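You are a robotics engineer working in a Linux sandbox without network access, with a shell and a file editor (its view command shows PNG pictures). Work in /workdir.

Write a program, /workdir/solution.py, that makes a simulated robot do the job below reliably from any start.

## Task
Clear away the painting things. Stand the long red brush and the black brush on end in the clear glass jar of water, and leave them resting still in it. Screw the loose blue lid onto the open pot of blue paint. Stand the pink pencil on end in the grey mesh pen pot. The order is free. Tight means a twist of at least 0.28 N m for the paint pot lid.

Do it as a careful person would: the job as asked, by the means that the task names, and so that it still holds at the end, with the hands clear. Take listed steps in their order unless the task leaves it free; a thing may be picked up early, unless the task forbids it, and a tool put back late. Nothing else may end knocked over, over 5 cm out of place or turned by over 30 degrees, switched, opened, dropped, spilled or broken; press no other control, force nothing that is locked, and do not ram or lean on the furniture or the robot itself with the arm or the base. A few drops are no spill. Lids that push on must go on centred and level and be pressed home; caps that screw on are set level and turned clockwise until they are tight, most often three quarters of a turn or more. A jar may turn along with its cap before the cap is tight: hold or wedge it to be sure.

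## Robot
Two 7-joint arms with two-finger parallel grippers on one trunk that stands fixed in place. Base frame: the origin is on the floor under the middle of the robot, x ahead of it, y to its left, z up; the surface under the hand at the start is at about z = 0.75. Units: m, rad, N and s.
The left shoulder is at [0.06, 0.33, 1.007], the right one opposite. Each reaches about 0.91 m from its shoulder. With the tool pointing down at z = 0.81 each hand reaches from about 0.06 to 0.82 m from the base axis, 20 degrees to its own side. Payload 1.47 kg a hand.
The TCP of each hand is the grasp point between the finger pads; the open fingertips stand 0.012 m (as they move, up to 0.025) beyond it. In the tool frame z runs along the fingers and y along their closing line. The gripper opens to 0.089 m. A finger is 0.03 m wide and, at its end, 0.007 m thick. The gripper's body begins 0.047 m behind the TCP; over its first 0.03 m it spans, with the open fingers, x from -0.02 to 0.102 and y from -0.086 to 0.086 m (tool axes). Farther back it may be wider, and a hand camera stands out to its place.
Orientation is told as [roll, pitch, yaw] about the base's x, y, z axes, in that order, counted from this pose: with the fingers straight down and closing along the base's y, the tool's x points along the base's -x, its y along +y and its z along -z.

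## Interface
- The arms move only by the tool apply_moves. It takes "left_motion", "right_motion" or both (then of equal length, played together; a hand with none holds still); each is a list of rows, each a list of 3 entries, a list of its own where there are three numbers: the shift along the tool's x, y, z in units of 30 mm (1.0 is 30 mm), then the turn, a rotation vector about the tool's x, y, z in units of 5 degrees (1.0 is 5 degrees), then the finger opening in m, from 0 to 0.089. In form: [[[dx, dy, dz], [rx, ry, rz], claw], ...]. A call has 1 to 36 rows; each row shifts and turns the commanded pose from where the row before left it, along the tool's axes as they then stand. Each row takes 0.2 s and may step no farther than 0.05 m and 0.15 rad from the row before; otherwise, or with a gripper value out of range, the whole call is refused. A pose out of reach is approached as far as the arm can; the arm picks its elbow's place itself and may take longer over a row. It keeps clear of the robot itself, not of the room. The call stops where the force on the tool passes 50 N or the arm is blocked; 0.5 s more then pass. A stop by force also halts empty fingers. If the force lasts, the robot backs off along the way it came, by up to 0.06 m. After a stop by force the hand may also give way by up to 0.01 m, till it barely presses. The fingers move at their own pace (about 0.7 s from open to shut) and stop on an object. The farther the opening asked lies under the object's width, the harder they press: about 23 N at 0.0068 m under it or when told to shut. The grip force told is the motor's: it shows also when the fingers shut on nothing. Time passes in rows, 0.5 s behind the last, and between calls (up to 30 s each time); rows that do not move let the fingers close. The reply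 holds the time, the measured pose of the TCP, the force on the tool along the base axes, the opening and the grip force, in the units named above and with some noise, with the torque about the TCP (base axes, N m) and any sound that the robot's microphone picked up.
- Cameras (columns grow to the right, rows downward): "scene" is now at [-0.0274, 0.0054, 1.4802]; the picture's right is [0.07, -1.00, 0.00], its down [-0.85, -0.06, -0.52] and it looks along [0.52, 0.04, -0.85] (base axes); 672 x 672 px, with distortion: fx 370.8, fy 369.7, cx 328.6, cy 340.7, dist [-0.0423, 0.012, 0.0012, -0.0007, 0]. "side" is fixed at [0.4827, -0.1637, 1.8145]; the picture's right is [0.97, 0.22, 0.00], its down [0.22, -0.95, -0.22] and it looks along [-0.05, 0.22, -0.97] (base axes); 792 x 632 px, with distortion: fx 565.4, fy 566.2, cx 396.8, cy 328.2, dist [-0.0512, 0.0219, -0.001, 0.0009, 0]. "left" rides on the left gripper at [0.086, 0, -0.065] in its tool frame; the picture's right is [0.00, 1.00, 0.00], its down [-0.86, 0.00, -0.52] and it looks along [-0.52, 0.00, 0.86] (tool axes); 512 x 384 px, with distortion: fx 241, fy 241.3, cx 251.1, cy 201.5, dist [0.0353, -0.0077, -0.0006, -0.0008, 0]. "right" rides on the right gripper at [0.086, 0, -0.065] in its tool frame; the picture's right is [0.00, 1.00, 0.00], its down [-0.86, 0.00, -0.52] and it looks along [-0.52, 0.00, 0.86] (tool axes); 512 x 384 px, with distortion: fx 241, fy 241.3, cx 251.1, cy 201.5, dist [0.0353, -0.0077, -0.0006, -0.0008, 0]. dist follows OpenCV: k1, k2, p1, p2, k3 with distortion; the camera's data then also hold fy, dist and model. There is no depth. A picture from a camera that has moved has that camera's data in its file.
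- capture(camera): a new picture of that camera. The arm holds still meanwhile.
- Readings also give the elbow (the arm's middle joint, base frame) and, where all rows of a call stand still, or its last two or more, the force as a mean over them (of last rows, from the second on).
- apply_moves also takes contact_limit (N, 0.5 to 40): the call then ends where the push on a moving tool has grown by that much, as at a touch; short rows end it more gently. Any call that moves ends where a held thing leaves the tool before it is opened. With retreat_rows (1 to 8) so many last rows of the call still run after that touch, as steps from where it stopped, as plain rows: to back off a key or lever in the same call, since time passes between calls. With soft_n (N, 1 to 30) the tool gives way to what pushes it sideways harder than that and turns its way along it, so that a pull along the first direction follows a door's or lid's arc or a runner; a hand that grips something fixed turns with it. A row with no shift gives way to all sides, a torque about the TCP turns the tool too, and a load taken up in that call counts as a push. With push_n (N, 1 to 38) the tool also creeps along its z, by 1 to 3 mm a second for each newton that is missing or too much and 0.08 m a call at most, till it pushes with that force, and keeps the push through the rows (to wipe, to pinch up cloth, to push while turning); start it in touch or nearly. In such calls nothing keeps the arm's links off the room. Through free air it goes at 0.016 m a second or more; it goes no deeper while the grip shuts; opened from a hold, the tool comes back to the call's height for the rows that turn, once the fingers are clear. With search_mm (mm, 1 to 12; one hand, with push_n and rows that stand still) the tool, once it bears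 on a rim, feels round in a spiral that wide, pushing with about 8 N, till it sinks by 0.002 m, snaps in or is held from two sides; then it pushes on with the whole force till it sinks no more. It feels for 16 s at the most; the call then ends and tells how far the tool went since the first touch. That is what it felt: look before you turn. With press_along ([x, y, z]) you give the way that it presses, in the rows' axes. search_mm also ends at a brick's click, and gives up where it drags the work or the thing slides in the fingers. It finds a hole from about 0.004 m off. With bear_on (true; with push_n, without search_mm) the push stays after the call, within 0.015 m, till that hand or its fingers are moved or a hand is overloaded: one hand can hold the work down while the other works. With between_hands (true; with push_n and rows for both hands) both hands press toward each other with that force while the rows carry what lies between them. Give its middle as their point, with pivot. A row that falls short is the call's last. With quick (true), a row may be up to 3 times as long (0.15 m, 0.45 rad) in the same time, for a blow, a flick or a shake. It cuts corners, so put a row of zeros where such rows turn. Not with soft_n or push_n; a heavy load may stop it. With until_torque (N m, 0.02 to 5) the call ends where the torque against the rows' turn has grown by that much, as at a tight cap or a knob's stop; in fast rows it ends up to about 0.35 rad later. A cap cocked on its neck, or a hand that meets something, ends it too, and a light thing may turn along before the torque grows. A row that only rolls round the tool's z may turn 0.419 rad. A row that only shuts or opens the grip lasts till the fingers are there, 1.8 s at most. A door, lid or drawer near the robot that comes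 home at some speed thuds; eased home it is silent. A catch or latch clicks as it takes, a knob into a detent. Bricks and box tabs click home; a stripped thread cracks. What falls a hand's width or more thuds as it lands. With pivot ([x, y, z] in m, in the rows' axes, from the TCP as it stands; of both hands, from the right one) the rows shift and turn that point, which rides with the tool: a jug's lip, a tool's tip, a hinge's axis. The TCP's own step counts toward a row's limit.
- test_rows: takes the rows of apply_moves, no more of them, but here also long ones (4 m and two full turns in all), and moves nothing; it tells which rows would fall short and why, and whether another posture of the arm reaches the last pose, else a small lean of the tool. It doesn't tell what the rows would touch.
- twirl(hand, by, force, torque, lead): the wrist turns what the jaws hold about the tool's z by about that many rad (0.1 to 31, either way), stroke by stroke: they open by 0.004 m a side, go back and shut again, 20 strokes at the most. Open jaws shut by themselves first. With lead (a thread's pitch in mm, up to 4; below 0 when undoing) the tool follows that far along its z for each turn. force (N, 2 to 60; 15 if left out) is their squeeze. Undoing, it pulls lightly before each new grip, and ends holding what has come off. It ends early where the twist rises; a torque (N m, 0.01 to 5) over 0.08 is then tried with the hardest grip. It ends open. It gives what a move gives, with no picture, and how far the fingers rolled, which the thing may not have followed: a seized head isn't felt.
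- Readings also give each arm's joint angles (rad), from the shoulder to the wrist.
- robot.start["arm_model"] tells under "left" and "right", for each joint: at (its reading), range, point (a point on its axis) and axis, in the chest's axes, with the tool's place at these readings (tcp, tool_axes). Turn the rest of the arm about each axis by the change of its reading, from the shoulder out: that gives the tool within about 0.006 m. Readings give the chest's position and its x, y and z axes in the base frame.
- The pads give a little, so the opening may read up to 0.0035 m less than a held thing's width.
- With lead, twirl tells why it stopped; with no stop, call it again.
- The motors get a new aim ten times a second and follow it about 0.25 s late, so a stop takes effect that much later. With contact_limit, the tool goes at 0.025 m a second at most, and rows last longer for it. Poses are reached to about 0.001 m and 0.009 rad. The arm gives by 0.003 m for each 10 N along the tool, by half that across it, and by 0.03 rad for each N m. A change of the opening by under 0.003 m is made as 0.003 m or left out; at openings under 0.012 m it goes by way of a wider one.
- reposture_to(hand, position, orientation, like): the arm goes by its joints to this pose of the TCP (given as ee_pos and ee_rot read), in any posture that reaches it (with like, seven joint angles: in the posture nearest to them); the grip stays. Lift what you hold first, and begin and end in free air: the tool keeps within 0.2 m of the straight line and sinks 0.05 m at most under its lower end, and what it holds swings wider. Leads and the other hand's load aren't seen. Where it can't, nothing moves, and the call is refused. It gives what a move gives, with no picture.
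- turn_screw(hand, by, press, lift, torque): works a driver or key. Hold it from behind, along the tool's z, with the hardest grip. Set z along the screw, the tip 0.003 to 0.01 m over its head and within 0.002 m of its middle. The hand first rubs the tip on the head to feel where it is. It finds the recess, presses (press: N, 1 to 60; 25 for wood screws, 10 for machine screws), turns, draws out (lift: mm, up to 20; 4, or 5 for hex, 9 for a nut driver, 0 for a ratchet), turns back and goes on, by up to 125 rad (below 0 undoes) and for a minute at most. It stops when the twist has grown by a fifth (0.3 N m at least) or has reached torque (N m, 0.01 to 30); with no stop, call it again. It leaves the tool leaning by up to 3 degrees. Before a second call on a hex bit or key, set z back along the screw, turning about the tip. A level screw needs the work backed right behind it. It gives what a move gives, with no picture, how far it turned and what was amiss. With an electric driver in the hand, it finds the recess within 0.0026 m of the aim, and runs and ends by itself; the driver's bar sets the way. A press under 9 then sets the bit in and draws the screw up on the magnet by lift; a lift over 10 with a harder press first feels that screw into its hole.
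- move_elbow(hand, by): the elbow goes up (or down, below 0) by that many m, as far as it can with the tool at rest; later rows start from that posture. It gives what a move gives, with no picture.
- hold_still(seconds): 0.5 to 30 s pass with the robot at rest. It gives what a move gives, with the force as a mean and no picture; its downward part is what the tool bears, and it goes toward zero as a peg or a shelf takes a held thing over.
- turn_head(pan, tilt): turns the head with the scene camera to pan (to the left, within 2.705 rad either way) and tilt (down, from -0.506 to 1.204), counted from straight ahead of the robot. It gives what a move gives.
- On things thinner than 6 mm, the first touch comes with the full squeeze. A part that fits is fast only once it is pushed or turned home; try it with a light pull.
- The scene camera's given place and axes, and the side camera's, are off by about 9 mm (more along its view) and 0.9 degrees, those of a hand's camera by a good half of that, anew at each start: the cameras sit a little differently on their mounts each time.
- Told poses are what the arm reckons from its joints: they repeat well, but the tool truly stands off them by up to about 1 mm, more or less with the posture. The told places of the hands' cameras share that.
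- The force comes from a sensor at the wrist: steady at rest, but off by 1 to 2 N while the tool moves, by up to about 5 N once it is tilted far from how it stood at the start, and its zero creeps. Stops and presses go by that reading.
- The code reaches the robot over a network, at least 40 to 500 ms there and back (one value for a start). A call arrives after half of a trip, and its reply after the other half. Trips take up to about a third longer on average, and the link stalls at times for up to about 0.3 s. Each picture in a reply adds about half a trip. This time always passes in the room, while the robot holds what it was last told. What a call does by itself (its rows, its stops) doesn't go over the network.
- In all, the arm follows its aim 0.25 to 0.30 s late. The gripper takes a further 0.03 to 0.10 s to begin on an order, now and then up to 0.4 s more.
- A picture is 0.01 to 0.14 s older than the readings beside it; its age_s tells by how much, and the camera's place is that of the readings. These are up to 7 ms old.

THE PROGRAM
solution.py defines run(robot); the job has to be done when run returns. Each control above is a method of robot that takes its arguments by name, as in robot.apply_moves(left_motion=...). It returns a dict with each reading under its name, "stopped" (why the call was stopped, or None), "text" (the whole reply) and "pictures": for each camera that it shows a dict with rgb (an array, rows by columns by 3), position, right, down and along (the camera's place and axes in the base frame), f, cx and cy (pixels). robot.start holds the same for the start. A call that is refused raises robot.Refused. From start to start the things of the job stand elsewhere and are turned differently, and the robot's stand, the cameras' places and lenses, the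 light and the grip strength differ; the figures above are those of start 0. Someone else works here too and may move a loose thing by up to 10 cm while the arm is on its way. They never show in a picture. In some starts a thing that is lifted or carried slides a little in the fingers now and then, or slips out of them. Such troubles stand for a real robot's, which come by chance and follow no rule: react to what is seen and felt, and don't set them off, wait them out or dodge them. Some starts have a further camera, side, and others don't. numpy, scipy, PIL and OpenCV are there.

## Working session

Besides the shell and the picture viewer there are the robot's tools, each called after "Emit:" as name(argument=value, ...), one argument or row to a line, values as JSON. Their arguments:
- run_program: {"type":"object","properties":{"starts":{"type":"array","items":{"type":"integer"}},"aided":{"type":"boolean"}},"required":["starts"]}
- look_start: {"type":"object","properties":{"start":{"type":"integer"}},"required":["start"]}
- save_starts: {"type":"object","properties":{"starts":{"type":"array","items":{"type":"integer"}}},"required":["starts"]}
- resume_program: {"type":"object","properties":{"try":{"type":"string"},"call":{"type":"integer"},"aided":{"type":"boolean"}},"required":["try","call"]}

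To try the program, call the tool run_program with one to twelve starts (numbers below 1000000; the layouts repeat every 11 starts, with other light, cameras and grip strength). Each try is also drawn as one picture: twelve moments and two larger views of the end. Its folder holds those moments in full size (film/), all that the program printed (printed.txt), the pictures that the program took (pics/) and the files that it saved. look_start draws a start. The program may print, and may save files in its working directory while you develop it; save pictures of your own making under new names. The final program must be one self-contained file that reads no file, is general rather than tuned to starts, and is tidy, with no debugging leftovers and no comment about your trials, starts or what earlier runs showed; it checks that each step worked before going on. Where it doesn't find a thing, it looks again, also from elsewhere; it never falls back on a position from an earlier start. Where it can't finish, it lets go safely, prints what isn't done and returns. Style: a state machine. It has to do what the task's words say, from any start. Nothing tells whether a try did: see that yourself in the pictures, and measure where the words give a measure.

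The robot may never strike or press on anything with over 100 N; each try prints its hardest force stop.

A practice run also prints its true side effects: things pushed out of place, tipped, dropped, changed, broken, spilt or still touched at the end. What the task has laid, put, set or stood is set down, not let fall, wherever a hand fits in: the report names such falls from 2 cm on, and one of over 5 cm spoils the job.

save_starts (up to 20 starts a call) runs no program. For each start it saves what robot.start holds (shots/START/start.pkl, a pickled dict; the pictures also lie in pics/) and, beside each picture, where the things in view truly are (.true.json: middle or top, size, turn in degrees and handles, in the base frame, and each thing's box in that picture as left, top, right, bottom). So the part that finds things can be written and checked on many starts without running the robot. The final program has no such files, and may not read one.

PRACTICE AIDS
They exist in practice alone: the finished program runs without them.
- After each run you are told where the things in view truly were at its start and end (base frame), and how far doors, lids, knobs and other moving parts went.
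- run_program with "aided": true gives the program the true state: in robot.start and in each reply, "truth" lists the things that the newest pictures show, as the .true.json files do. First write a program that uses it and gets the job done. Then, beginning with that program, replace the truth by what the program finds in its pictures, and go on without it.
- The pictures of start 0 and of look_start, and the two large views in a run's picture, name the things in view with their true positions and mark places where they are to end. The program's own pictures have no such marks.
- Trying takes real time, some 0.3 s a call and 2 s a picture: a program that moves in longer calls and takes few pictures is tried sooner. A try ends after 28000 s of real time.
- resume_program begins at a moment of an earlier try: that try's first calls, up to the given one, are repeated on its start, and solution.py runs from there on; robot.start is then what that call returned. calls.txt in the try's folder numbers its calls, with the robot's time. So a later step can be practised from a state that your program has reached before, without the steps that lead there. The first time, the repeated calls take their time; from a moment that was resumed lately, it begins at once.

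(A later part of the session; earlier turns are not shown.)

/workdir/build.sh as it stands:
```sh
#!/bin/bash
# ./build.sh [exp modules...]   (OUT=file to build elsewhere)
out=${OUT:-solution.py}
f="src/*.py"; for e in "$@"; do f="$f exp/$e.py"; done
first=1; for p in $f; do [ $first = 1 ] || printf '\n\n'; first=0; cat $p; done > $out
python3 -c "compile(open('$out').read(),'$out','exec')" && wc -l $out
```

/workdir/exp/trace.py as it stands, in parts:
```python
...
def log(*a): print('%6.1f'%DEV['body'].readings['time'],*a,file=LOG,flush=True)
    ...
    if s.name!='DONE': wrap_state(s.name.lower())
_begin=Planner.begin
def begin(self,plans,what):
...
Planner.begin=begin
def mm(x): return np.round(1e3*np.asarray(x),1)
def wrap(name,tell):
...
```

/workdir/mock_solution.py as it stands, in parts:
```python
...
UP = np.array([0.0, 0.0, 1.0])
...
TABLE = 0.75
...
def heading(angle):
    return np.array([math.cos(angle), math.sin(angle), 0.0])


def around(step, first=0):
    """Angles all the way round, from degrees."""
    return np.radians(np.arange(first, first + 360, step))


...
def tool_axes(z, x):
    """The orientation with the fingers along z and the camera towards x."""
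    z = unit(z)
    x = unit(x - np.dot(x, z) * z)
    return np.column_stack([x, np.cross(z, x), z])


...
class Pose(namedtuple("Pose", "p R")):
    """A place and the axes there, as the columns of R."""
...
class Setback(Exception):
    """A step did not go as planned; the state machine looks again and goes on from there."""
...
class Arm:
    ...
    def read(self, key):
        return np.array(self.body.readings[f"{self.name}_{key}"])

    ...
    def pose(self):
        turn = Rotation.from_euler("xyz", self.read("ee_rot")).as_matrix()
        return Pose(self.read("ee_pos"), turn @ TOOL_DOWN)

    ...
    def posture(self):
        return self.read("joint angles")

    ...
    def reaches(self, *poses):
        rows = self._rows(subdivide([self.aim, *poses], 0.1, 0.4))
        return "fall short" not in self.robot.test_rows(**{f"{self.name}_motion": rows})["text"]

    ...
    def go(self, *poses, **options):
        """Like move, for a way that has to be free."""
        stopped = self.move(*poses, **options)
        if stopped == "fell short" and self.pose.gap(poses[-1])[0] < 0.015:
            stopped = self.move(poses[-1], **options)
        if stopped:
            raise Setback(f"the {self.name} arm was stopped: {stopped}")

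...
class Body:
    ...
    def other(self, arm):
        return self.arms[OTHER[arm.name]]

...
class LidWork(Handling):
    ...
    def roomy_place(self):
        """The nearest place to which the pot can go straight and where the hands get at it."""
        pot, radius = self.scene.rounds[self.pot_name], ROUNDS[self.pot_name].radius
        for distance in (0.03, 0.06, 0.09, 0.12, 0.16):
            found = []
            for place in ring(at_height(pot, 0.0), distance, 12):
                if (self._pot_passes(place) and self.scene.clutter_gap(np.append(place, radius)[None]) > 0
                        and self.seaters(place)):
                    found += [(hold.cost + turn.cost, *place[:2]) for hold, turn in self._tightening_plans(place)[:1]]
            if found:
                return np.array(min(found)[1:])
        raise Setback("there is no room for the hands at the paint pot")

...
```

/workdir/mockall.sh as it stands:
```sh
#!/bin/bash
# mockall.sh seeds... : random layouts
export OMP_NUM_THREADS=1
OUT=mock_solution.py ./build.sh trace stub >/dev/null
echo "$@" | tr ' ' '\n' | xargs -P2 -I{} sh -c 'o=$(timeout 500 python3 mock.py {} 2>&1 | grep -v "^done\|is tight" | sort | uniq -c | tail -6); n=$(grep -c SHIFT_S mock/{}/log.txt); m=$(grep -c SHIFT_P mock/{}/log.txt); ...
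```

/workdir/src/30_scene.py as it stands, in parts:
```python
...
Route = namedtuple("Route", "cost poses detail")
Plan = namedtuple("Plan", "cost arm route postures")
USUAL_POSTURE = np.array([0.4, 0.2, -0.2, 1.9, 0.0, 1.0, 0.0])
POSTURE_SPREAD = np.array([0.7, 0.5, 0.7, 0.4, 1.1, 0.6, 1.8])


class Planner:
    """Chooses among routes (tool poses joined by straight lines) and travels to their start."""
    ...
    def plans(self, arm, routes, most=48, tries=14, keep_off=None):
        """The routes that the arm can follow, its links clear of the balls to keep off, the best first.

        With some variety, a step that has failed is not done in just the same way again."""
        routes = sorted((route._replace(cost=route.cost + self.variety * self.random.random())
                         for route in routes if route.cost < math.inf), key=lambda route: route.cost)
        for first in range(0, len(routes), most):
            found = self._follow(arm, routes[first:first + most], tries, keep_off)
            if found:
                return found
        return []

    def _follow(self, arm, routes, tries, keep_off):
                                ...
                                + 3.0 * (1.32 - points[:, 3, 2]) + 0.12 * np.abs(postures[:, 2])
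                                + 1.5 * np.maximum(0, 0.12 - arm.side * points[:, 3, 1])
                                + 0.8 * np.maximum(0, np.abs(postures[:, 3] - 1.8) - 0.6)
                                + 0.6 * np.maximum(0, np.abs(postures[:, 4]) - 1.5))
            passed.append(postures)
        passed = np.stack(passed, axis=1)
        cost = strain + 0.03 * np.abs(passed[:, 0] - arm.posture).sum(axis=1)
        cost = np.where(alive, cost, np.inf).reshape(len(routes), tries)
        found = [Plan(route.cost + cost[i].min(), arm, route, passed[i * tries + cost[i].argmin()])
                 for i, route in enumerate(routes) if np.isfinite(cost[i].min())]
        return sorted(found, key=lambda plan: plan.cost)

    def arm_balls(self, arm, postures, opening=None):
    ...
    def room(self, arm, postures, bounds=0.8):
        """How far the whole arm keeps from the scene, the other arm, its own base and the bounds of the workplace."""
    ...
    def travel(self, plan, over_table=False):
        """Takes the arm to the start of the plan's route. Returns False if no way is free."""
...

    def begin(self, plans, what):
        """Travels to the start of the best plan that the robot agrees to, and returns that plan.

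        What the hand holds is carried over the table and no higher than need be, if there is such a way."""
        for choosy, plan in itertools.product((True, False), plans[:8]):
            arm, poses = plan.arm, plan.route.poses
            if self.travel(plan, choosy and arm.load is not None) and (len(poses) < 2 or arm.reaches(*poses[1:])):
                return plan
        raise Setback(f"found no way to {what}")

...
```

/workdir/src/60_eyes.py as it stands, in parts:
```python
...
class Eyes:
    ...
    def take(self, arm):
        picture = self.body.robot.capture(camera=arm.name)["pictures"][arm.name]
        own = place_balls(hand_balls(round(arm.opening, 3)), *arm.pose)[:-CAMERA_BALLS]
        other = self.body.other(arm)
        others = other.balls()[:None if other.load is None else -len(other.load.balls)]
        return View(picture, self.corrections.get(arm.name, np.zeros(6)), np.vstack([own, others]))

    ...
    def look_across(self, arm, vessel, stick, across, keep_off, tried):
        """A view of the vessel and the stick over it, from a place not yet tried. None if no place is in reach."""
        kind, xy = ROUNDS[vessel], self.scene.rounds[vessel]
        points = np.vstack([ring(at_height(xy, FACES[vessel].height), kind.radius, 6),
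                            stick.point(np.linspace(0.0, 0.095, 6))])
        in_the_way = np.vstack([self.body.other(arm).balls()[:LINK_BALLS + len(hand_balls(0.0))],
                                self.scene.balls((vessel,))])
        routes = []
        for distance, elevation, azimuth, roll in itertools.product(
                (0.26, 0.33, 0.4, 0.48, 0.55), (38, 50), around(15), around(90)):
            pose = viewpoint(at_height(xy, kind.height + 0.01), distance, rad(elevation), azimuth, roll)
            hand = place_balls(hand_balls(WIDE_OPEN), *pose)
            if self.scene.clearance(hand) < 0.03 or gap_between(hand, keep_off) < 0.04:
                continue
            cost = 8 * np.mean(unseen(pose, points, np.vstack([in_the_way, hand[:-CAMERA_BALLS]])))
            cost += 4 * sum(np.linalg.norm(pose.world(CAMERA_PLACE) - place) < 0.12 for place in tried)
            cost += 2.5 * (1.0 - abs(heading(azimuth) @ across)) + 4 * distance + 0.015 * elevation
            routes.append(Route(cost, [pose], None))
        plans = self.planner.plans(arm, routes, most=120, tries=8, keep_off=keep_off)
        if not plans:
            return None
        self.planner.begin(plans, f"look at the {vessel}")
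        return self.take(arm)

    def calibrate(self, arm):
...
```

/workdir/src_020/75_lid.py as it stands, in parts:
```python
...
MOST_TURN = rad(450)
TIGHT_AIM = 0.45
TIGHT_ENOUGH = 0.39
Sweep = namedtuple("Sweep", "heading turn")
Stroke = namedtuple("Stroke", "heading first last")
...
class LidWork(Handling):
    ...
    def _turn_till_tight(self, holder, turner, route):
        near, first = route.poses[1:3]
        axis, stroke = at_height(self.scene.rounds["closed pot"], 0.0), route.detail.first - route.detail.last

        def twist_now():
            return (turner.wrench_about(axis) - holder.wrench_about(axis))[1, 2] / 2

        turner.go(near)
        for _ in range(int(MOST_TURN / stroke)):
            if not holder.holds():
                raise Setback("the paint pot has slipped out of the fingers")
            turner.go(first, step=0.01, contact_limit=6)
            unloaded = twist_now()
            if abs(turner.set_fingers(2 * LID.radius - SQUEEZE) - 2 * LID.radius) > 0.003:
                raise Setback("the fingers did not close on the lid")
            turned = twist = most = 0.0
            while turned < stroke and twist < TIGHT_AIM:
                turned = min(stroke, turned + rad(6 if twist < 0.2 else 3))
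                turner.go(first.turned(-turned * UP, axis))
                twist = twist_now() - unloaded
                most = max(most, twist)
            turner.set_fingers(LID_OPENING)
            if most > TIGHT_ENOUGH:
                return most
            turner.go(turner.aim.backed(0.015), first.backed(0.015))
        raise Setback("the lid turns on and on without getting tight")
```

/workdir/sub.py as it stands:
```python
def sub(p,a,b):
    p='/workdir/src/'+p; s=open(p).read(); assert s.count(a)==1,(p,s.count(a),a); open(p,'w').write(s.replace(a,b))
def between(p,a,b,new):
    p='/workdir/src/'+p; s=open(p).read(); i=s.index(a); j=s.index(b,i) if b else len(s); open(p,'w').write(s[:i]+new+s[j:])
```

```bash
cd /workdir && python3 - <<'E'
from sub import *
sub('30_scene.py','''        for first in range(0, len(routes), most):
            found = self._follow(arm, routes[first:first + most], tries, keep_off)
            if found:
                return found
        return []
''','''        found = []
        for first in range(0, len(routes), most):
            found += self._follow(arm, routes[first:first + most], tries, keep_off)
            if len(found) >= ENOUGH_PLANS:
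                break
        return sorted(found, key=lambda plan: plan.cost)
''')
sub('30_scene.py','''        found = [Plan(route.cost + cost[i].min(), arm, route, passed[i * tries + cost[i].argmin()])
                 for i, route in enumerate(routes) if np.isfinite(cost[i].min())]
        return sorted(found, key=lambda plan: plan.cost)
''','''        return [Plan(route.cost + cost[i].min(), arm, route, passed[i * tries + cost[i].argmin()])
                for i, route in enumerate(routes) if np.isfinite(cost[i].min())]
''')
sub('30_scene.py','''POSTURE_SPREAD = np.array([0.7, 0.5, 0.7, 0.4, 1.1, 0.6, 1.8])
''','''POSTURE_SPREAD = np.array([0.7, 0.5, 0.7, 0.4, 1.1, 0.6, 1.8])
ENOUGH_PLANS = 4
''')
between('30_scene.py','    def begin(self',None,'''    def try_to_begin(self, plans):
        """Travels to the start of the best plan that the robot agrees to. Returns that plan, or None.

        What the hand holds is carried over the table and no higher than need be, if there is such a way."""
        for choosy, plan in itertools.product((True, False), plans[:8]):
            arm, poses = plan.arm, plan.route.poses
            if self.travel(plan, choosy and arm.load is not None) and (len(poses) < 2 or arm.reaches(*poses[1:])):
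                return plan
        return None

    def begin(self, plans, what):
        plan = self.try_to_begin(plans)
        if plan is None:
            raise Setback(f"found no way to {what}")
        return plan

    def _try_to_park(self, arm):
        place = np.array([0.34, 0.50 * arm.side, TABLE + 0.33])
        routes = [Route(0.0, [Pose(place, tool_axes(-UP, heading(angle)))], None) for angle in around(45)]
        return np.linalg.norm(arm.pose.p - place) < 0.01 or self.try_to_begin(self.plans(arm, routes))

    def park(self, arm):
        """Puts the arm out of the way, high at its own side. If the other arm bars the way, that one goes first."""
        if not (self._try_to_park(arm) or self._try_to_park(self.body.other(arm)) and self._try_to_park(arm)):
            raise Setback(f"found no way to park the {arm.name} arm")
''')
sub('60_eyes.py','''        if not plans:
            return None
        self.planner.begin(plans, f"look at the {vessel}")
        return self.take(arm)
''','''        return self.planner.try_to_begin(plans) and self.take(arm)
''')
s=open('exp/trace.py').read()
a=s.index('_begin=Planner.begin'); b=s.index('def mm(x)')
s=s[:a]+'''_begin=Planner.try_to_begin
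def begin(self,plans):
    st=traceback.extract_stack(limit=3); what=st[1].name if st[1].name!='begin' else st[0].name
    try: p=_begin(self,plans)
    except Setback: log('   cut',what); raise
    if p is None:
        log('   noplan',what,len(plans),[round(float(self.room(q.arm,q.postures[:1])[0]),3) for q in plans[:6]],plans and self.room(plans[0].arm,plans[0].arm.posture[None]))
    elif what not in('_try_to_park','look_down'): log('   plan',what,p.arm.name,'n',len(plans),'rank',[id(q) for q in plans].index(id(p)),'cost %.2f route %.2f'%(p.cost,p.route.cost),np.array(p.route.detail) if p.route.detail is not None and what!='turn_over' else p.route.poses[0].p)
    return p
Planner.try_to_begin=begin
'''+s[b:]
open('exp/trace.py','w').write(s)
E
sed -i "s/grep -c 'plan look at the \\\\(jar\\\\|pen\\\\)'/grep -c 'plan look_across'/" sumry.sh; cat sumry.sh; awk 'length>120' src/*.py; time ./mockall.sh 113 116 117 118 119 120 121 122 123 124 125 126 127 128 129 130 131 132 133 134 135 136 2>&1 | cut -c1-200
```

```text
#!/bin/bash
# ./sumry.sh TRY : setbacks and retries of each start
for d in runs/$1_start*; do echo "== $d seats $(grep -c 'refresh open pot' $d/log.txt) looks $(grep -c 'plan look_across' $d/log.txt) surveys $(grep -c '^ *[0-9.]* SURVEY' $d/log.txt) $(grep END $d/log.txt)"; grep -E '!!|sound|noplan|none|refused|SHIFT' $d/log.txt | cut -c1-170; done
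116:  1 seed 116 cpu 11 over edge 0/180 min 0.12 y 0.35 z 0.37; shifts 0/0 
113:  1 seed 113 cpu 13 over edge 0/182 min 0.06 y 0.43 z 0.37; shifts 0/0 
117:  1 seed 117 cpu 11 over edge 0/172 min 0.04 y 0.42 z 0.27; shifts 0/0 
118:  1 seed 118 cpu 10 over edge 0/177 min 0.10 y 0.38 z 0.32; shifts 0/0 
119:  1 seed 119 cpu 11 over edge 0/187 min 0.10 y 0.42 z 0.32; shifts 0/0 
120:  1 seed 120 cpu 11 over edge 0/195 min 0.05 y 0.45 z 0.37; shifts 0/0 
121:  1 seed 121 cpu 11 over edge 0/184 min 0.05 y 0.35 z 0.35; shifts 0/0 
122:  1 seed 122 cpu 25 over edge 0/175 min 0.08 y 0.26 z 0.30; shifts 0/1 
124:  1 seed 124 cpu 12 over edge 0/172 min 0.04 y 0.40 z 0.27; shifts 0/0 
123:  1 seed 123 cpu 31 over edge 0/184 min 0.12 y 0.38 z 0.30; shifts 0/1 
125:  1 seed 125 cpu 12 over edge 0/171 min 0.03 y 0.46 z 0.32; shifts 0/0 
126:  1 seed 126 cpu 11 over edge 0/182 min 0.05 y 0.41 z 0.27; shifts 0/0 
127:  1 seed 127 cpu 11 over edge 0/193 min 0.10 y 0.31 z 0.37; shifts 0/0 
128:  1 seed 128 cpu 47 over edge 0/194 min 0.06 y 0.47 z 0.35; shifts 0/1 
129:  1 seed 129 cpu 41 over edge 0/177 min 0.07 y 0.36 z 0.29; shifts 0/1 
130:  1 seed 130 cpu 12 over edge 0/160 min 0.05 y 0.32 z 0.32; shifts 0/0 
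131:  1 seed 131 cpu 12 over edge 0/160 min 0.07 y 0.42 z 0.37; shifts 0/0 
133:  1 seed 133 cpu 33 over edge 0/140 min 0.08 y 0.44 z 0.34; shifts 0/1 
132:  1 seed 132 cpu 49 over edge 0/201 min 0.09 y 0.39 z 0.30; shifts 1/1 
134:  1 seed 134 cpu 13 over edge 0/182 min 0.10 y 0.30 z 0.30; shifts 1/0 
135:  1 seed 135 cpu 12 over edge 0/177 min 0.11 y 0.46 z 0.29; shifts 0/0 
136:  1 seed 136 cpu 13 over edge 0/181 min 0.04 y 0.33 z 0.25; shifts 1/0 
real	3m29.417s
user	6m52.139s
sys	0m2.211s
```

```bash
cd /workdir && ./build.sh trace inject_lid
```

```text
2274 solution.py
```

Emit:
run_program(
  starts=[34,35,36,37,38,39,40,41,42,43,44],
  aided=true,
)

```text
start 34: the program ran to its end; ended at 385 s after 217 calls; force stops 0; side effects: none; picture: runs/021_start34/film.png
truly, at the start (base frame, m): art brush middle [0.589, 0.292, 0.755], turned -98.0 degrees; rinsing jar middle [0.496, -0.029, 0.794], turned -99.0 degrees; paste brush middle [0.503, -0.431, 0.754], turned -5.0 degrees; paint pot middle [0.642, 0.085, 0.775], turned 151.0 degrees; coloured pencil middle [0.697, -0.035, 0.753], turned -33.0 degrees; pen pot middle [0.566, -0.221, 0.799], turned -149.0 degrees; paint pot lid middle [0.5, 0.15, 0.756], turned -90.0 degrees; paper swim ring middle [0.685, -0.265, 0.75], its own corners [[0.674, -0.254, 0.75], [0.674, -0.276, 0.75], [0.696, -0.276, 0.75], [0.696, -0.254, 0.75]], 100% lying open; paper swim ring middle [0.68, -0.335, 0.75], its own corners [[0.669, -0.324, 0.75], [0.669, -0.346, 0.75], [0.691, -0.346, 0.75], [0.691, -0.325, 0.75]], 100% lying open
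truly, at the end (base frame, m): art brush middle [0.589, 0.292, 0.755], turned -98.0 degrees; rinsing jar middle [0.496, -0.029, 0.794], turned -99.0 degrees; paste brush middle [0.503, -0.431, 0.754], turned -5.0 degrees; paint pot middle [0.643, 0.083, 0.775], turned 139.0 degrees; coloured pencil middle [0.697, -0.035, 0.753], turned -33.0 degrees; pen pot middle [0.566, -0.221, 0.799], turned -149.0 degrees
truly, parts that move: black binder clip upper wire turns from 0 (shut) to 160 (open) degrees: -0 at the start, -0 to -0 on the way, -0 at the end; black binder clip jaw turns from 0 (shut) to 38 (open) degrees: -0 at the start, -0 to -0 on the way, -0 at the end; black binder clip lower wire turns from 0 (shut) to 160 (open) degrees: -0 at the start, -0 to -0 on the way, -0 at the end
fault flip
SEAT_LID: injected flip
SEAT_LID: found no way to get the lid over the pot
the lid is tight at a twist of 0.49 N m
done: screw the lid tight onto the paint pot

start 35: the program ran to its end; ended at 281 s after 182 calls; force stops 0; side effects: none; picture: runs/021_start35/film.png
truly, at the start (base frame, m): art brush middle [0.624, 0.241, 0.755], turned 137.0 degrees; rinsing jar middle [0.669, -0.089, 0.794], turned 104.0 degrees; paste brush middle [0.63, -0.512, 0.754], turned -43.0 degrees; paint pot middle [0.555, -0.061, 0.775], turned 73.0 degrees; coloured pencil middle [0.746, -0.196, 0.753], turned -27.0 degrees; pen pot middle [0.604, -0.33, 0.799], turned -2.0 degrees; paint pot lid middle [0.55, 0.1, 0.756], turned -90.0 degrees; paper swim ring middle [0.735, -0.315, 0.75], its own corners [[0.724, -0.304, 0.75], [0.724, -0.326, 0.75], [0.746, -0.326, 0.75], [0.746, -0.304, 0.75]], 100% lying open; paper swim ring middle [0.73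, -0.385, 0.75], its own corners [[0.719, -0.374, 0.75], [0.719, -0.396, 0.75], [0.741, -0.396, 0.75], [0.741, -0.375, 0.75]], 100% lying open
truly, at the end (base frame, m): art brush middle [0.624, 0.241, 0.755], turned 137.0 degrees; rinsing jar middle [0.669, -0.089, 0.794], turned 104.0 degrees; paste brush middle [0.63, -0.512, 0.754], turned -43.0 degrees; paint pot middle [0.559, -0.06, 0.775], turned 64.0 degrees; coloured pencil middle [0.746, -0.196, 0.753], turned -27.0 degrees; pen pot middle [0.604, -0.33, 0.799], turned -2.0 degrees
truly, parts that move: black binder clip jaw turns from 0 (shut) to 38 (open) degrees: -0 at the start, -0 to -0 on the way, -0 at the end; black binder clip upper wire turns from 0 (shut) to 160 (open) degrees: -0 at the start, -0 to -0 on the way, -0 at the end; black binder clip lower wire turns from 0 (shut) to 160 (open) degrees: -0 at the start, -0 to -0 on the way, -0 at the end
fault off3
SEAT_LID: injected off3
the lid is tight at a twist of 0.41 N m
done: screw the lid tight onto the paint pot

start 36: the program ran to its end; ended at 295 s after 175 calls; force stops 0; side effects: none; picture: runs/021_start36/film.png
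truly, at the start (base frame, m): art brush middle [0.564, 0.3, 0.755], turned 51.0 degrees; rinsing jar middle [0.695, -0.025, 0.794], turned -170.0 degrees; paste brush middle [0.542, -0.378, 0.754], turned 133.0 degrees; paint pot middle [0.435, -0.009, 0.775], turned 68.0 degrees; coloured pencil middle [0.688, -0.178, 0.753], turned -143.0 degrees; pen pot middle [0.417, -0.242, 0.799], turned 93.0 degrees; paint pot lid middle [0.5, 0.15, 0.756], turned -90.0 degrees; paper swim ring middle [0.685, -0.265, 0.75], its own corners [[0.674, -0.254, 0.75], [0.674, -0.276, 0.75], [0.696, -0.276, 0.75], [0.696, -0.254, 0.75]], 100% lying open; paper swim ring middle [0.68, -0.335, 0.75], its own corners [[0.669, -0.324, 0.75], [0.669, -0.346, 0.75], [0.691, -0.346, 0.75], [0.691, -0.325, 0.75]], 100% lying open
truly, at the end (base frame, m): art brush middle [0.564, 0.3, 0.755], turned 51.0 degrees; rinsing jar middle [0.695, -0.025, 0.794], turned -170.0 degrees; paste brush middle [0.542, -0.378, 0.754], turned 133.0 degrees; paint pot middle [0.44, -0.009, 0.775], turned 45.0 degrees; coloured pencil middle [0.688, -0.178, 0.753], turned -143.0 degrees; pen pot middle [0.417, -0.242, 0.799], turned 93.0 degrees
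truly, parts that move: black binder clip upper wire turns from 0 (shut) to 160 (open) degrees: -0 at the start, -0 to -0 on the way, -0 at the end; black binder clip jaw turns from 0 (shut) to 38 (open) degrees: -0 at the start, -0 to -0 on the way, -0 at the end; black binder clip lower wire turns from 0 (shut) to 160 (open) degrees: -0 at the start, -0 to -0 on the way, -0 at the end
fault off6
SEAT_LID: injected off6
the lid is tight at a twist of 0.46 N m
done: screw the lid tight onto the paint pot

start 37: the program ran to its end; ended at 383 s after 211 calls; force stops 0; side effects: none; picture: runs/021_start37/film.png
truly, at the start (base frame, m): art brush middle [0.595, 0.184, 0.755], turned -14.0 degrees; rinsing jar middle [0.506, -0.05, 0.794], turned -168.0 degrees; paste brush middle [0.641, -0.309, 0.754], turned 35.0 degrees; paint pot middle [0.68, 0.031, 0.775], turned 68.0 degrees; coloured pencil middle [0.724, -0.159, 0.753], turned 3.0 degrees; pen pot middle [0.499, -0.211, 0.799], turned -76.0 degrees; paint pot lid middle [0.55, 0.1, 0.756], turned -90.0 degrees
truly, at the end (base frame, m): art brush middle [0.595, 0.184, 0.755], turned -14.0 degrees; rinsing jar middle [0.506, -0.05, 0.794], turned -168.0 degrees; paste brush middle [0.641, -0.309, 0.754], turned 35.0 degrees; paint pot middle [0.68, 0.029, 0.775], turned 54.0 degrees; coloured pencil middle [0.724, -0.159, 0.753], turned 3.0 degrees; pen pot middle [0.499, -0.211, 0.799], turned -76.0 degrees
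truly, parts that move: black binder clip jaw turns from 0 (shut) to 38 (open) degrees: -0 at the start, -0 to -0 on the way, -0 at the end; black binder clip upper wire turns from 0 (shut) to 160 (open) degrees: -0 at the start, -0 to -0 on the way, -0 at the end; black binder clip lower wire turns from 0 (shut) to 160 (open) degrees: -0 at the start, -0 to -0 on the way, -0 at the end
fault off12
SEAT_LID: injected off12
SEAT_LID: found no way to get the lid over the pot
the lid is tight at a twist of 0.49 N m
done: screw the lid tight onto the paint pot

start 38: the program ran to its end; ended at 293 s after 190 calls; force stops 0; side effects: none; picture: runs/021_start38/film.png
truly, at the start (base frame, m): art brush middle [0.538, 0.423, 0.755], turned 93.0 degrees; rinsing jar middle [0.601, 0.029, 0.794], turned 52.0 degrees; paste brush middle [0.446, -0.266, 0.754], turned -133.0 degrees; paint pot middle [0.462, 0.041, 0.775], turned 94.0 degrees; coloured pencil middle [0.693, -0.139, 0.753], turned 5.0 degrees; pen pot middle [0.441, -0.092, 0.799], turned -64.0 degrees; paint pot lid middle [0.5, 0.2, 0.756], turned -90.0 degrees
truly, at the end (base frame, m): art brush middle [0.538, 0.423, 0.755], turned 93.0 degrees; rinsing jar middle [0.601, 0.029, 0.794], turned 52.0 degrees; paste brush middle [0.446, -0.266, 0.754], turned -133.0 degrees; paint pot middle [0.459, 0.043, 0.775], turned 79.0 degrees; coloured pencil middle [0.693, -0.139, 0.753], turned 5.0 degrees; pen pot middle [0.441, -0.092, 0.799], turned -64.0 degrees
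truly, parts that move: black binder clip upper wire turns from 0 (shut) to 160 (open) degrees: -0 at the start, -0 to -0 on the way, -0 at the end; black binder clip jaw turns from 0 (shut) to 38 (open) degrees: -0 at the start, -0 to -0 on the way, -0 at the end; black binder clip lower wire turns from 0 (shut) to 160 (open) degrees: -0 at the start, -0 to -0 on the way, -0 at the end; hot glue rod slides from 0 (shut) to 45 (open) mm: 0 at the start, 0 to 0 on the way, 0 at the end
fault seated
SEAT_LID: injected seated
TAKE_LID_OFF: the pot comes along with the lid
the lid is tight at a twist of 0.48 N m
done: screw the lid tight onto the paint pot

start 39: the program ran to its end; ended at 258 s after 172 calls; force stops 0; side effects: none; picture: runs/021_start39/film.png
truly, at the start (base frame, m): art brush middle [0.656, 0.194, 0.755], turned -4.0 degrees; rinsing jar middle [0.533, -0.192, 0.794], turned 69.0 degrees; paste brush middle [0.517, -0.507, 0.754], turned -15.0 degrees; paint pot middle [0.529, -0.029, 0.775], turned 31.0 degrees; coloured pencil middle [0.752, -0.223, 0.753], turned 66.0 degrees; pen pot middle [0.607, -0.412, 0.799], turned 81.0 degrees; paint pot lid middle [0.55, 0.1, 0.756], turned -90.0 degrees
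truly, at the end (base frame, m): art brush middle [0.656, 0.194, 0.755], turned -4.0 degrees; rinsing jar middle [0.533, -0.192, 0.794], turned 69.0 degrees; paste brush middle [0.517, -0.507, 0.754], turned -15.0 degrees; paint pot middle [0.531, -0.034, 0.775], turned 4.0 degrees; coloured pencil middle [0.752, -0.223, 0.753], turned 66.0 degrees; pen pot middle [0.607, -0.412, 0.799], turned 81.0 degrees
truly, parts that move: black binder clip jaw turns from 0 (shut) to 38 (open) degrees: -0 at the start, -0 to -0 on the way, -0 at the end; black binder clip upper wire turns from 0 (shut) to 160 (open) degrees: -0 at the start, -0 to -0 on the way, -0 at the end; black binder clip lower wire turns from 0 (shut) to 160 (open) degrees: -0 at the start, -0 to -0 on the way, -0 at the end
fault lean
SEAT_LID: the lid is not seen to lie level in the fingers
the lid is tight at a twist of 0.42 N m
done: screw the lid tight onto the paint pot

start 40: the program ran to its end; ended at 288 s after 193 calls; force stops 0; side effects: none; picture: runs/021_start40/film.png
truly, at the start (base frame, m): art brush middle [0.589, 0.325, 0.755], turned 140.0 degrees; rinsing jar middle [0.541, 0.112, 0.794], turned -32.0 degrees; paste brush middle [0.349, -0.348, 0.754], turned 99.0 degrees; paint pot middle [0.375, 0.041, 0.775], turned -140.0 degrees; coloured pencil middle [0.6, -0.134, 0.753], turned -138.0 degrees; pen pot middle [0.421, -0.175, 0.799], turned 29.0 degrees; paint pot lid middle [0.45, 0.15, 0.756], turned -90.0 degrees
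truly, at the end (base frame, m): art brush middle [0.589, 0.325, 0.755], turned 140.0 degrees; rinsing jar middle [0.541, 0.112, 0.794], turned -32.0 degrees; paste brush middle [0.349, -0.348, 0.754], turned 99.0 degrees; paint pot middle [0.378, 0.04, 0.775], turned -172.0 degrees; coloured pencil middle [0.6, -0.134, 0.753], turned -138.0 degrees; pen pot middle [0.421, -0.175, 0.799], turned 29.0 degrees
truly, parts that move: black binder clip upper wire turns from 0 (shut) to 160 (open) degrees: -0 at the start, -0 to -0 on the way, -0 at the end; black binder clip jaw turns from 0 (shut) to 38 (open) degrees: -0 at the start, -0 to -0 on the way, -0 at the end; black binder clip lower wire turns from 0 (shut) to 160 (open) degrees: -0 at the start, -0 to -0 on the way, -0 at the end
fault flip
SEAT_LID: injected flip
the lid is tight at a twist of 0.49 N m
done: screw the lid tight onto the paint pot

start 41: the program ran to its end; ended at 340 s after 186 calls; force stops 0; side effects: none; picture: runs/021_start41/film.png
truly, at the start (base frame, m): art brush middle [0.516, 0.374, 0.755], turned -162.0 degrees; rinsing jar middle [0.548, 0.021, 0.794], turned -39.0 degrees; paste brush middle [0.371, -0.052, 0.754], turned 53.0 degrees; paint pot middle [0.392, 0.093, 0.775], turned 125.0 degrees; coloured pencil middle [0.605, -0.087, 0.753], turned 2.0 degrees; pen pot middle [0.457, -0.271, 0.799], turned 2.0 degrees; paint pot lid middle [0.45, 0.2, 0.756], turned -90.0 degrees
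truly, at the end (base frame, m): art brush middle [0.516, 0.374, 0.755], turned -162.0 degrees; rinsing jar middle [0.548, 0.021, 0.794], turned -39.0 degrees; paste brush middle [0.371, -0.052, 0.754], turned 53.0 degrees; paint pot middle [0.395, 0.095, 0.775], turned 117.0 degrees; coloured pencil middle [0.605, -0.087, 0.753], turned 2.0 degrees; pen pot middle [0.457, -0.271, 0.799], turned 2.0 degrees
truly, parts that move: black binder clip upper wire turns from 0 (shut) to 160 (open) degrees: -0 at the start, -0 to -0 on the way, -0 at the end; black binder clip jaw turns from 0 (shut) to 38 (open) degrees: -0 at the start, -0 to -0 on the way, -0 at the end; black binder clip lower wire turns from 0 (shut) to 160 (open) degrees: -0 at the start, -0 to -0 on the way, -0 at the end; hot glue rod slides from 0 (shut) to 45 (open) mm: 0 at the start, 0 to 0 on the way, 0 at the end
fault off3
SEAT_LID: injected off3
the lid is tight at a twist of 0.50 N m
done: screw the lid tight onto the paint pot

start 42: the program ran to its end; ended at 262 s after 173 calls; force stops 0; side effects: none; picture: runs/021_start42/film.png
truly, at the start (base frame, m): art brush middle [0.544, 0.334, 0.755], turned 170.0 degrees; rinsing jar middle [0.631, 0.051, 0.794], turned 173.0 degrees; paste brush middle [0.531, -0.249, 0.754], turned 71.0 degrees; paint pot middle [0.483, 0.069, 0.775], turned 36.0 degrees; coloured pencil middle [0.673, -0.076, 0.753], turned 60.0 degrees; pen pot middle [0.376, -0.125, 0.799], turned 66.0 degrees; paint pot lid middle [0.45, 0.2, 0.756], turned -90.0 degrees; paper swim ring middle [0.635, -0.215, 0.75], its own corners [[0.624, -0.204, 0.75], [0.624, -0.226, 0.75], [0.646, -0.226, 0.75], [0.646, -0.204, 0.75]], 100%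 lying open; paper swim ring middle [0.63, -0.285, 0.75], its own corners [[0.619, -0.274, 0.75], [0.619, -0.296, 0.75], [0.641, -0.296, 0.75], [0.641, -0.275, 0.75]], 100% lying open
truly, at the end (base frame, m): art brush middle [0.544, 0.334, 0.755], turned 170.0 degrees; rinsing jar middle [0.631, 0.051, 0.794], turned 173.0 degrees; paste brush middle [0.531, -0.249, 0.754], turned 71.0 degrees; paint pot middle [0.484, 0.07, 0.775], turned 18.0 degrees; coloured pencil middle [0.673, -0.076, 0.753], turned 60.0 degrees; pen pot middle [0.376, -0.125, 0.799], turned 66.0 degrees
truly, parts that move: black binder clip upper wire turns from 0 (shut) to 160 (open) degrees: -0 at the start, -0 to -0 on the way, -0 at the end; black binder clip jaw turns from 0 (shut) to 38 (open) degrees: -0 at the start, -0 to -0 on the way, -0 at the end; black binder clip lower wire turns from 0 (shut) to 160 (open) degrees: -0 at the start, -0 to -0 on the way, -0 at the end; hot glue rod slides from 0 (shut) to 45 (open) mm: 0 at the start, 0 to 0 on the way, 0 at the end; glue gun switch slides from 0 (shut) to 8 (open) mm: 0 at the start, 0 to 0 on the way, 0 at the end
fault off6
SEAT_LID: injected off6
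the lid is tight at a twist of 0.48 N m
done: screw the lid tight onto the paint pot

start 43: the program ran to its end; ended at 414 s after 256 calls; force stops 0; side effects: none; picture: runs/021_start43/film.png
truly, at the start (base frame, m): art brush middle [0.444, 0.431, 0.755], turned -44.0 degrees; rinsing jar middle [0.501, 0.025, 0.794], turned 127.0 degrees; paste brush middle [0.644, -0.319, 0.754], turned -178.0 degrees; paint pot middle [0.639, 0.13, 0.775], turned 135.0 degrees; coloured pencil middle [0.656, -0.124, 0.753], turned 136.0 degrees; pen pot middle [0.486, -0.323, 0.799], turned -103.0 degrees; paper swim ring middle [0.685, -0.215, 0.75], its own corners [[0.674, -0.204, 0.75], [0.674, -0.226, 0.75], [0.696, -0.226, 0.75], [0.696, -0.204, 0.75]], 100% lying open; paint pot lid middle [0.5, 0.2, 0.756], turned -90.0 degrees; paper swim ring middle [0.68, -0.285, 0.75], its own corners [[0.669, -0.274, 0.75], [0.669, -0.296, 0.75], [0.691, -0.296, 0.75], [0.691, -0.275, 0.75]], 100% lying open
truly, at the end (base frame, m): art brush middle [0.444, 0.431, 0.755], turned -44.0 degrees; rinsing jar middle [0.501, 0.025, 0.794], turned 127.0 degrees; paste brush middle [0.644, -0.319, 0.754], turned -178.0 degrees; paint pot middle [0.639, 0.127, 0.775], turned 109.0 degrees; coloured pencil middle [0.656, -0.124, 0.753], turned 136.0 degrees; pen pot middle [0.486, -0.323, 0.799], turned -103.0 degrees
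truly, parts that move: black binder clip upper wire turns from 0 (shut) to 160 (open) degrees: -0 at the start, -0 to -0 on the way, -0 at the end; black binder clip jaw turns from 0 (shut) to 38 (open) degrees: -0 at the start, -0 to -0 on the way, -0 at the end; black binder clip lower wire turns from 0 (shut) to 160 (open) degrees: -0 at the start, -0 to -0 on the way, -0 at the end; hot glue rod slides from 0 (shut) to 45 (open) mm: 0 at the start, 0 to 0 on the way, 0 at the end; glue gun switch slides from 0 (shut) to 8 (open) mm: 0 at the start, 0 to 0 on the way, 0 at the end
fault off12
SEAT_LID: injected off12
TURN_LID_OVER: the fingers did not close on the lid
SEAT_LID: found no way to get the lid over the pot
the lid is tight at a twist of 0.40 N m
done: screw the lid tight onto the paint pot

start 44: the program ran to its end; ended at 354 s after 216 calls; force stops 0; side effects: none; picture: runs/021_start44/film.png
truly, at the start (base frame, m): art brush middle [0.508, 0.383, 0.755], turned 42.0 degrees; rinsing jar middle [0.44, 0.105, 0.794], turned 127.0 degrees; paste brush middle [0.569, -0.177, 0.754], turned 178.0 degrees; paint pot middle [0.689, 0.089, 0.775], turned 27.0 degrees; coloured pencil middle [0.718, -0.114, 0.753], turned -123.0 degrees; pen pot middle [0.574, -0.26, 0.799], turned -142.0 degrees; paint pot lid middle [0.5, 0.2, 0.756], turned -90.0 degrees
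truly, at the end (base frame, m): art brush middle [0.508, 0.383, 0.755], turned 42.0 degrees; rinsing jar middle [0.44, 0.105, 0.794], turned 127.0 degrees; paste brush middle [0.569, -0.177, 0.754], turned 178.0 degrees; paint pot middle [0.69, 0.088, 0.775], turned 8.0 degrees; coloured pencil middle [0.718, -0.114, 0.753], turned -123.0 degrees; pen pot middle [0.574, -0.26, 0.799], turned -142.0 degrees
truly, parts that move: black binder clip upper wire turns from 0 (shut) to 160 (open) degrees: -0 at the start, -0 to -0 on the way, -0 at the end; black binder clip jaw turns from 0 (shut) to 38 (open) degrees: -0 at the start, -0 to -0 on the way, -0 at the end; black binder clip lower wire turns from 0 (shut) to 160 (open) degrees: -0 at the start, -0 to -0 on the way, -0 at the end; hot glue rod slides from 0 (shut) to 45 (open) mm: 0 at the start, 0 to 0 on the way, 0 at the end
fault drop3
SEAT_LID: injected drop3
SEAT_LID: found no way to get the lid over the pot
the lid is tight at a twist of 0.46 N m
done: screw the lid tight onto the paint pot
```

```bash
cd /workdir && grep -v '   view' runs/021_start43/log.txt | cut -c1-200 | sed -n 8,90p; ./sumry.sh 021 | grep -v '^==' | grep -v injected
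```

```text
  49.4 fault off12
  49.4 CHOOSE None call 40 cpu 8
  49.4 TAKE_LID lid call 40 cpu 8
  60.9    plan reach_for left n 48 rank 0 cost 0.21 route 0.00 [5.4978 0.     0.    ]
  60.9        refresh lid True lid [-0.6  0.1]
  60.9        is_hollow False
  68.0        gripped lid 0.0472 lean 0 [-0.1 -0.3  1.1]
  69.4 SEAT_LID lid call 50 cpu 10
  72.0    plan _plan_over_pot left n 31 rank 0 cost -2.99 route -3.49 [0.5236 3.4907]
  72.0        fit_lid z 140.6 tilt 1.1 from guess [-0.3 -0.3  1.8] err [0.6 0.8 1.6] lid-pot true [-1. -1.]
  72.0        refresh open pot True open pot [-0.1 -0. ]
  75.1 !! Setback('injected off12')
  75.1 RECOVER lid call 55 cpu 11
  86.7 CALIBRATE lid call 60 cpu 11
  86.7 SURVEY lid call 60 cpu 11
  97.7    scene jar [0.503 0.025] pen pot [ 0.487 -0.323] open pot [0.638 0.13 ] lid [0.681 0.194] | pencil [ 0.657 -0.125] black brush [ 0.65 -0.32] red brush [0.44  0.434]
  97.7 CHOOSE lid call 69 cpu 18
  97.7 TAKE_LID lid call 69 cpu 18
 109.5    plan reach_for left n 48 rank 0 cost 0.80 route 0.21 [0.2618 0.     0.    ]
 109.5        refresh lid True lid [-2.7 -1.4]
 109.5        is_hollow True
 116.9        gripped lid 0.0472 lean 0 [ 0.3 -0.1  1.4]
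 118.1 TURN_LID_OVER lid call 79 cpu 20
 122.3    plan turn_over left n 48 rank 0 cost 1.94 route 1.63 [0.5    0.1239 0.9896]
 126.0    plan turn_over right n 2 rank 0 cost 0.55 route 0.03 [ 0.5    -0.0115  0.99  ]
 130.5    stopped apply_moves 88 stopped in row 2 (right hand): the held thing left the tool; the commanded pose is now the measured one
 132.8 !! Setback('the fingers did not close on the lid')
 132.8 RECOVER lid call 88 cpu 21
 148.2    plan lay_down left n 48 rank 0 cost 1.87 route 1.62 [0.5    0.18   0.8989]
 148.2        refresh None False
 159.0 CALIBRATE lid call 101 cpu 22
 159.0 SURVEY lid call 101 cpu 22
 171.0    scene jar [0.503 0.025] pen pot [ 0.487 -0.322] open pot [0.639 0.13 ] lid [0.5  0.18] | pencil [ 0.656 -0.125] black brush [ 0.648 -0.321] red brush [0.44  0.434]
 171.0 CHOOSE lid call 110 cpu 28
 171.0 TAKE_LID lid call 110 cpu 28
 185.8    plan reach_for left n 48 rank 0 cost 0.37 route 0.12 [5.236 0.    0.   ]
 185.8        refresh lid True lid [ 0.2 -0.5]
 185.8        is_hollow True
 192.2        gripped lid 0.0472 lean 0 [ 0.2 -0.3  0.3]
 194.2 TURN_LID_OVER lid call 120 cpu 30
 199.4    plan turn_over left n 43 rank 0 cost 1.85 route 1.31 [0.5797 0.0237 0.9192]
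 201.8    plan turn_over right n 2 rank 0 cost 1.15 route 0.62 [ 0.58   -0.1115  0.92  ]
 207.8        gripped lid 0.0468 lean 90 [-0.4 -0.7  0.3]
 214.1 SEAT_LID lid call 134 cpu 31
 214.1    noplan _plan_over_pot 0 [] []
 214.1 !! Setback('found no way to get the lid over the pot')
 214.1 RECOVER lid call 134 cpu 31
 224.9    plan lay_down right n 40 rank 0 cost 1.91 route 1.59 [ 0.5    -0.12    0.8985]
 224.9        refresh None False
 236.1 CALIBRATE lid call 145 cpu 32
 236.1 SURVEY lid call 145 cpu 32
 251.6    scene jar [0.503 0.024] pen pot [ 0.487 -0.322] open pot [0.639 0.13 ] lid [ 0.5   -0.119] | pencil [ 0.656 -0.125] black brush [ 0.648 -0.321] red brush [0.44  0.435]
 251.6 CHOOSE lid call 155 cpu 40
 251.6 TAKE_LID lid call 155 cpu 40
 268.4    plan reach_for left n 48 rank 0 cost 0.69 route 0.04 [3.6652 0.     0.    ]
 268.4        refresh lid True lid [-0.3  0.2]
 268.4        is_hollow False
 276.1        gripped lid 0.0475 lean 0 [-0.1 -0.8  2.4]
 277.5 SEAT_LID lid call 165 cpu 42
 283.5    plan _plan_over_pot left n 29 rank 0 cost -2.84 route -3.44 [1.3963 3.4907]
 283.5        fit_lid z 140.6 tilt 0.4 from guess [-0.6 -0.9  3. ] err [0.1 1.2 0.6] lid-pot true [-1. -2.]
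 283.5        refresh open pot True open pot [0.4 0.6]
 293.4        touch sank 12.9 calls 5 F [-1.5 -0.1  4.3] at [-2.3 11.4]
 293.4        fit_lid z 57.8 tilt 0.2 from guess [-0.4 -0.1  3.6] err [0.2 1.3 1.8] lid-pot true [0. 0.]
 293.4 START_THREAD lid call 176 cpu 43
 305.6        fit_lid z 54.3 tilt 0.5 from guess [-1.1 -0.2  0.3] err [0.1 1.7 0.3] lid-pot true [0. 0.]
 305.6        is_hollow False
 305.6 TIGHTEN lid call 182 cpu 43
 315.9        refresh closed pot True closed pot [ 1.  -2.8]
 323.1        refresh closed pot True pen pot [  0.6 -10.6] closed pot [-0.3 -0.4]
 369.0        twist 26 turner [0.02 0.01 0.07 0.18 0.28 0.26 0.01 0.37 0.41 0.28 0.22 0.17] holder [-0.07 -0.03 -0.05 -0.21 -0.29 -0.31 -0.02 -0.38 -0.42 -0.28 -0.19 -0.2 ]
 376.0        fit_lid z 53.7 tilt 0.6 from guess [-0.3  1.6 -0.3] err [ 0.6 -0.8 -0.3] lid-pot true [0. 0.]
 376.0        is_hollow False
 376.0 CHOOSE lid call 240 cpu 45
 376.0 SURVEY lid call 240 cpu 45
 397.3    scene jar [0.503 0.025] pen pot [ 0.487 -0.322] closed pot [0.64  0.127] | pencil [ 0.656 -0.125] black brush [ 0.649 -0.321] red brush [0.441 0.434]
 397.3 CHOOSE lid call 250 cpu 52
 397.3 FINISH lid call 250 cpu 52
 397.3 RECOVER lid call 250 cpu 52
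 413.9 END cpu 52
 183.7    noplan _plan_over_pot 0 [] []
 183.7 !! Setback('found no way to get the lid over the pot')
 167.0    noplan _plan_over_pot 0 [] []
 167.0 !! Setback('found no way to get the lid over the pot')
 142.5 !! Setback('the pot comes along with the lid')
  71.2        fit_lid none
  71.2 !! Setback('the lid is not seen to lie level in the fingers')
 132.8 !! Setback('the fingers did not close on the lid')
 214.1    noplan _plan_over_pot 0 [] []
 214.1 !! Setback('found no way to get the lid over the pot')
 154.0    noplan _plan_over_pot 0 [] []
 154.0 !! Setback('found no way to get the lid over the pot')
```

```bash
cd /workdir && grep -h twist runs/017_*/log.txt runs/019_*/log.txt runs/021_*/log.txt | sed 's/holder.*//' | cut -c14-130
```

```text
 twist 22 turner [ 0.04  0.05  0.04  0.05 -0.01  0.08  0.22  0.26  0.32  0.35  0.43  0.5 ] 
 twist 57 turner [ 0.08  0.08  0.08  0.07 -0.01  0.06  0.14  0.25  0.32  0.37  0.41  0.46] 
 twist 19 turner [0.03 0.07 0.06 0.04 0.04 0.14 0.2  0.03 0.31 0.38 0.43 0.49] 
 twist 18 turner [ 0.05  0.    0.06  0.04  0.06  0.14  0.24  0.28  0.31 -0.02  0.4   0.45] 
 twist 76 turner [ 0.03 -0.    0.05  0.03  0.16  0.17  0.01  0.24  0.3   0.34  0.39  0.47] 
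 twist 28 turner [0.07 0.07 0.06 0.06 0.05 0.16 0.28 0.35 0.41 0.02 0.48 0.53] 
 twist 27 turner [0.01 0.04 0.04 0.07 0.21 0.2  0.19 0.   0.32 0.36 0.4  0.46] 
 twist 16 turner [ 0.02  0.03  0.01 -0.02  0.03  0.02  0.12  0.23  0.28  0.34  0.37  0.41] 
 twist 17 turner [0.06 0.04 0.02 0.07 0.06 0.07 0.21 0.31 0.36 0.38 0.01 0.46] 
 twist 18 turner [0.06 0.01 0.03 0.03 0.03 0.07 0.17 0.26 0.   0.36 0.41 0.47] 
 twist 21 turner [ 0.03  0.04  0.04  0.07  0.1  -0.    0.17  0.28  0.33  0.39  0.44  0.51] 
 twist 17 turner [0.04 0.06 0.04 0.05 0.07 0.06 0.11 0.21 0.32 0.   0.42 0.49] 
 twist 16 turner [ 0.03  0.04  0.04 -0.02  0.04  0.02  0.05  0.17  0.22  0.29  0.34  0.38] 
 twist 20 turner [0.05 0.05 0.05 0.04 0.03 0.04 0.02 0.19 0.34 0.37 0.43 0.48] 
 twist 19 turner [-0.01  0.03  0.03  0.04  0.07  0.19  0.23  0.27 -0.01  0.34  0.4   0.46] 
 twist 24 turner [ 0.05  0.08  0.05 -0.01  0.16  0.24  0.24  0.31 -0.    0.31  0.43  0.49] 
 twist 25 turner [0.06 0.06 0.02 0.08 0.08 0.12 0.12 0.02 0.21 0.3  0.39 0.45] 
 twist 24 turner [ 0.04  0.08 -0.01  0.19  0.24  0.3   0.36  0.38  0.27  0.2   0.28  0.48] 
 twist 18 turner [ 0.02 -0.02  0.02  0.02  0.03  0.13  0.23  0.3   0.31 -0.03  0.41  0.46] 
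 twist 19 turner [0.   0.08 0.06 0.06 0.05 0.14 0.21 0.02 0.3  0.37 0.42 0.48] 
 twist 26 turner [0.02 0.01 0.07 0.18 0.28 0.26 0.01 0.37 0.41 0.28 0.22 0.17] 
 twist 20 turner [ 0.06  0.07  0.07  0.15  0.21  0.26  0.29 -0.    0.28  0.36  0.4   0.47] 
```

```bash
cd /workdir && python3 - <<'E'
from sub import *
sub('75_lid.py','''TIGHT_AIM = 0.45
TIGHT_ENOUGH = 0.39
''','''TIGHT_AIM, TIGHT_ENOUGH, TIGHT_AT_LEAST = 0.45, 0.39, 0.33
''')
sub('75_lid.py','''        turner.go(near)
        for _ in range(int(MOST_TURN / stroke)):''','''        turner.go(near)
        before = 0.0
        for _ in range(int(MOST_TURN / stroke)):''')
sub('75_lid.py','''            if most > TIGHT_ENOUGH:
                return most
''','''            if most > (TIGHT_AT_LEAST if before > TIGHT_AT_LEAST else TIGHT_ENOUGH):
                return max(most, before)
            before = most
''')
E
./build.sh trace; du -sh runs; df -h . | tail -1
```

```text
2224 solution.py
3.8G	runs
/dev/vda        252G  5.3G   76G   7% /
```

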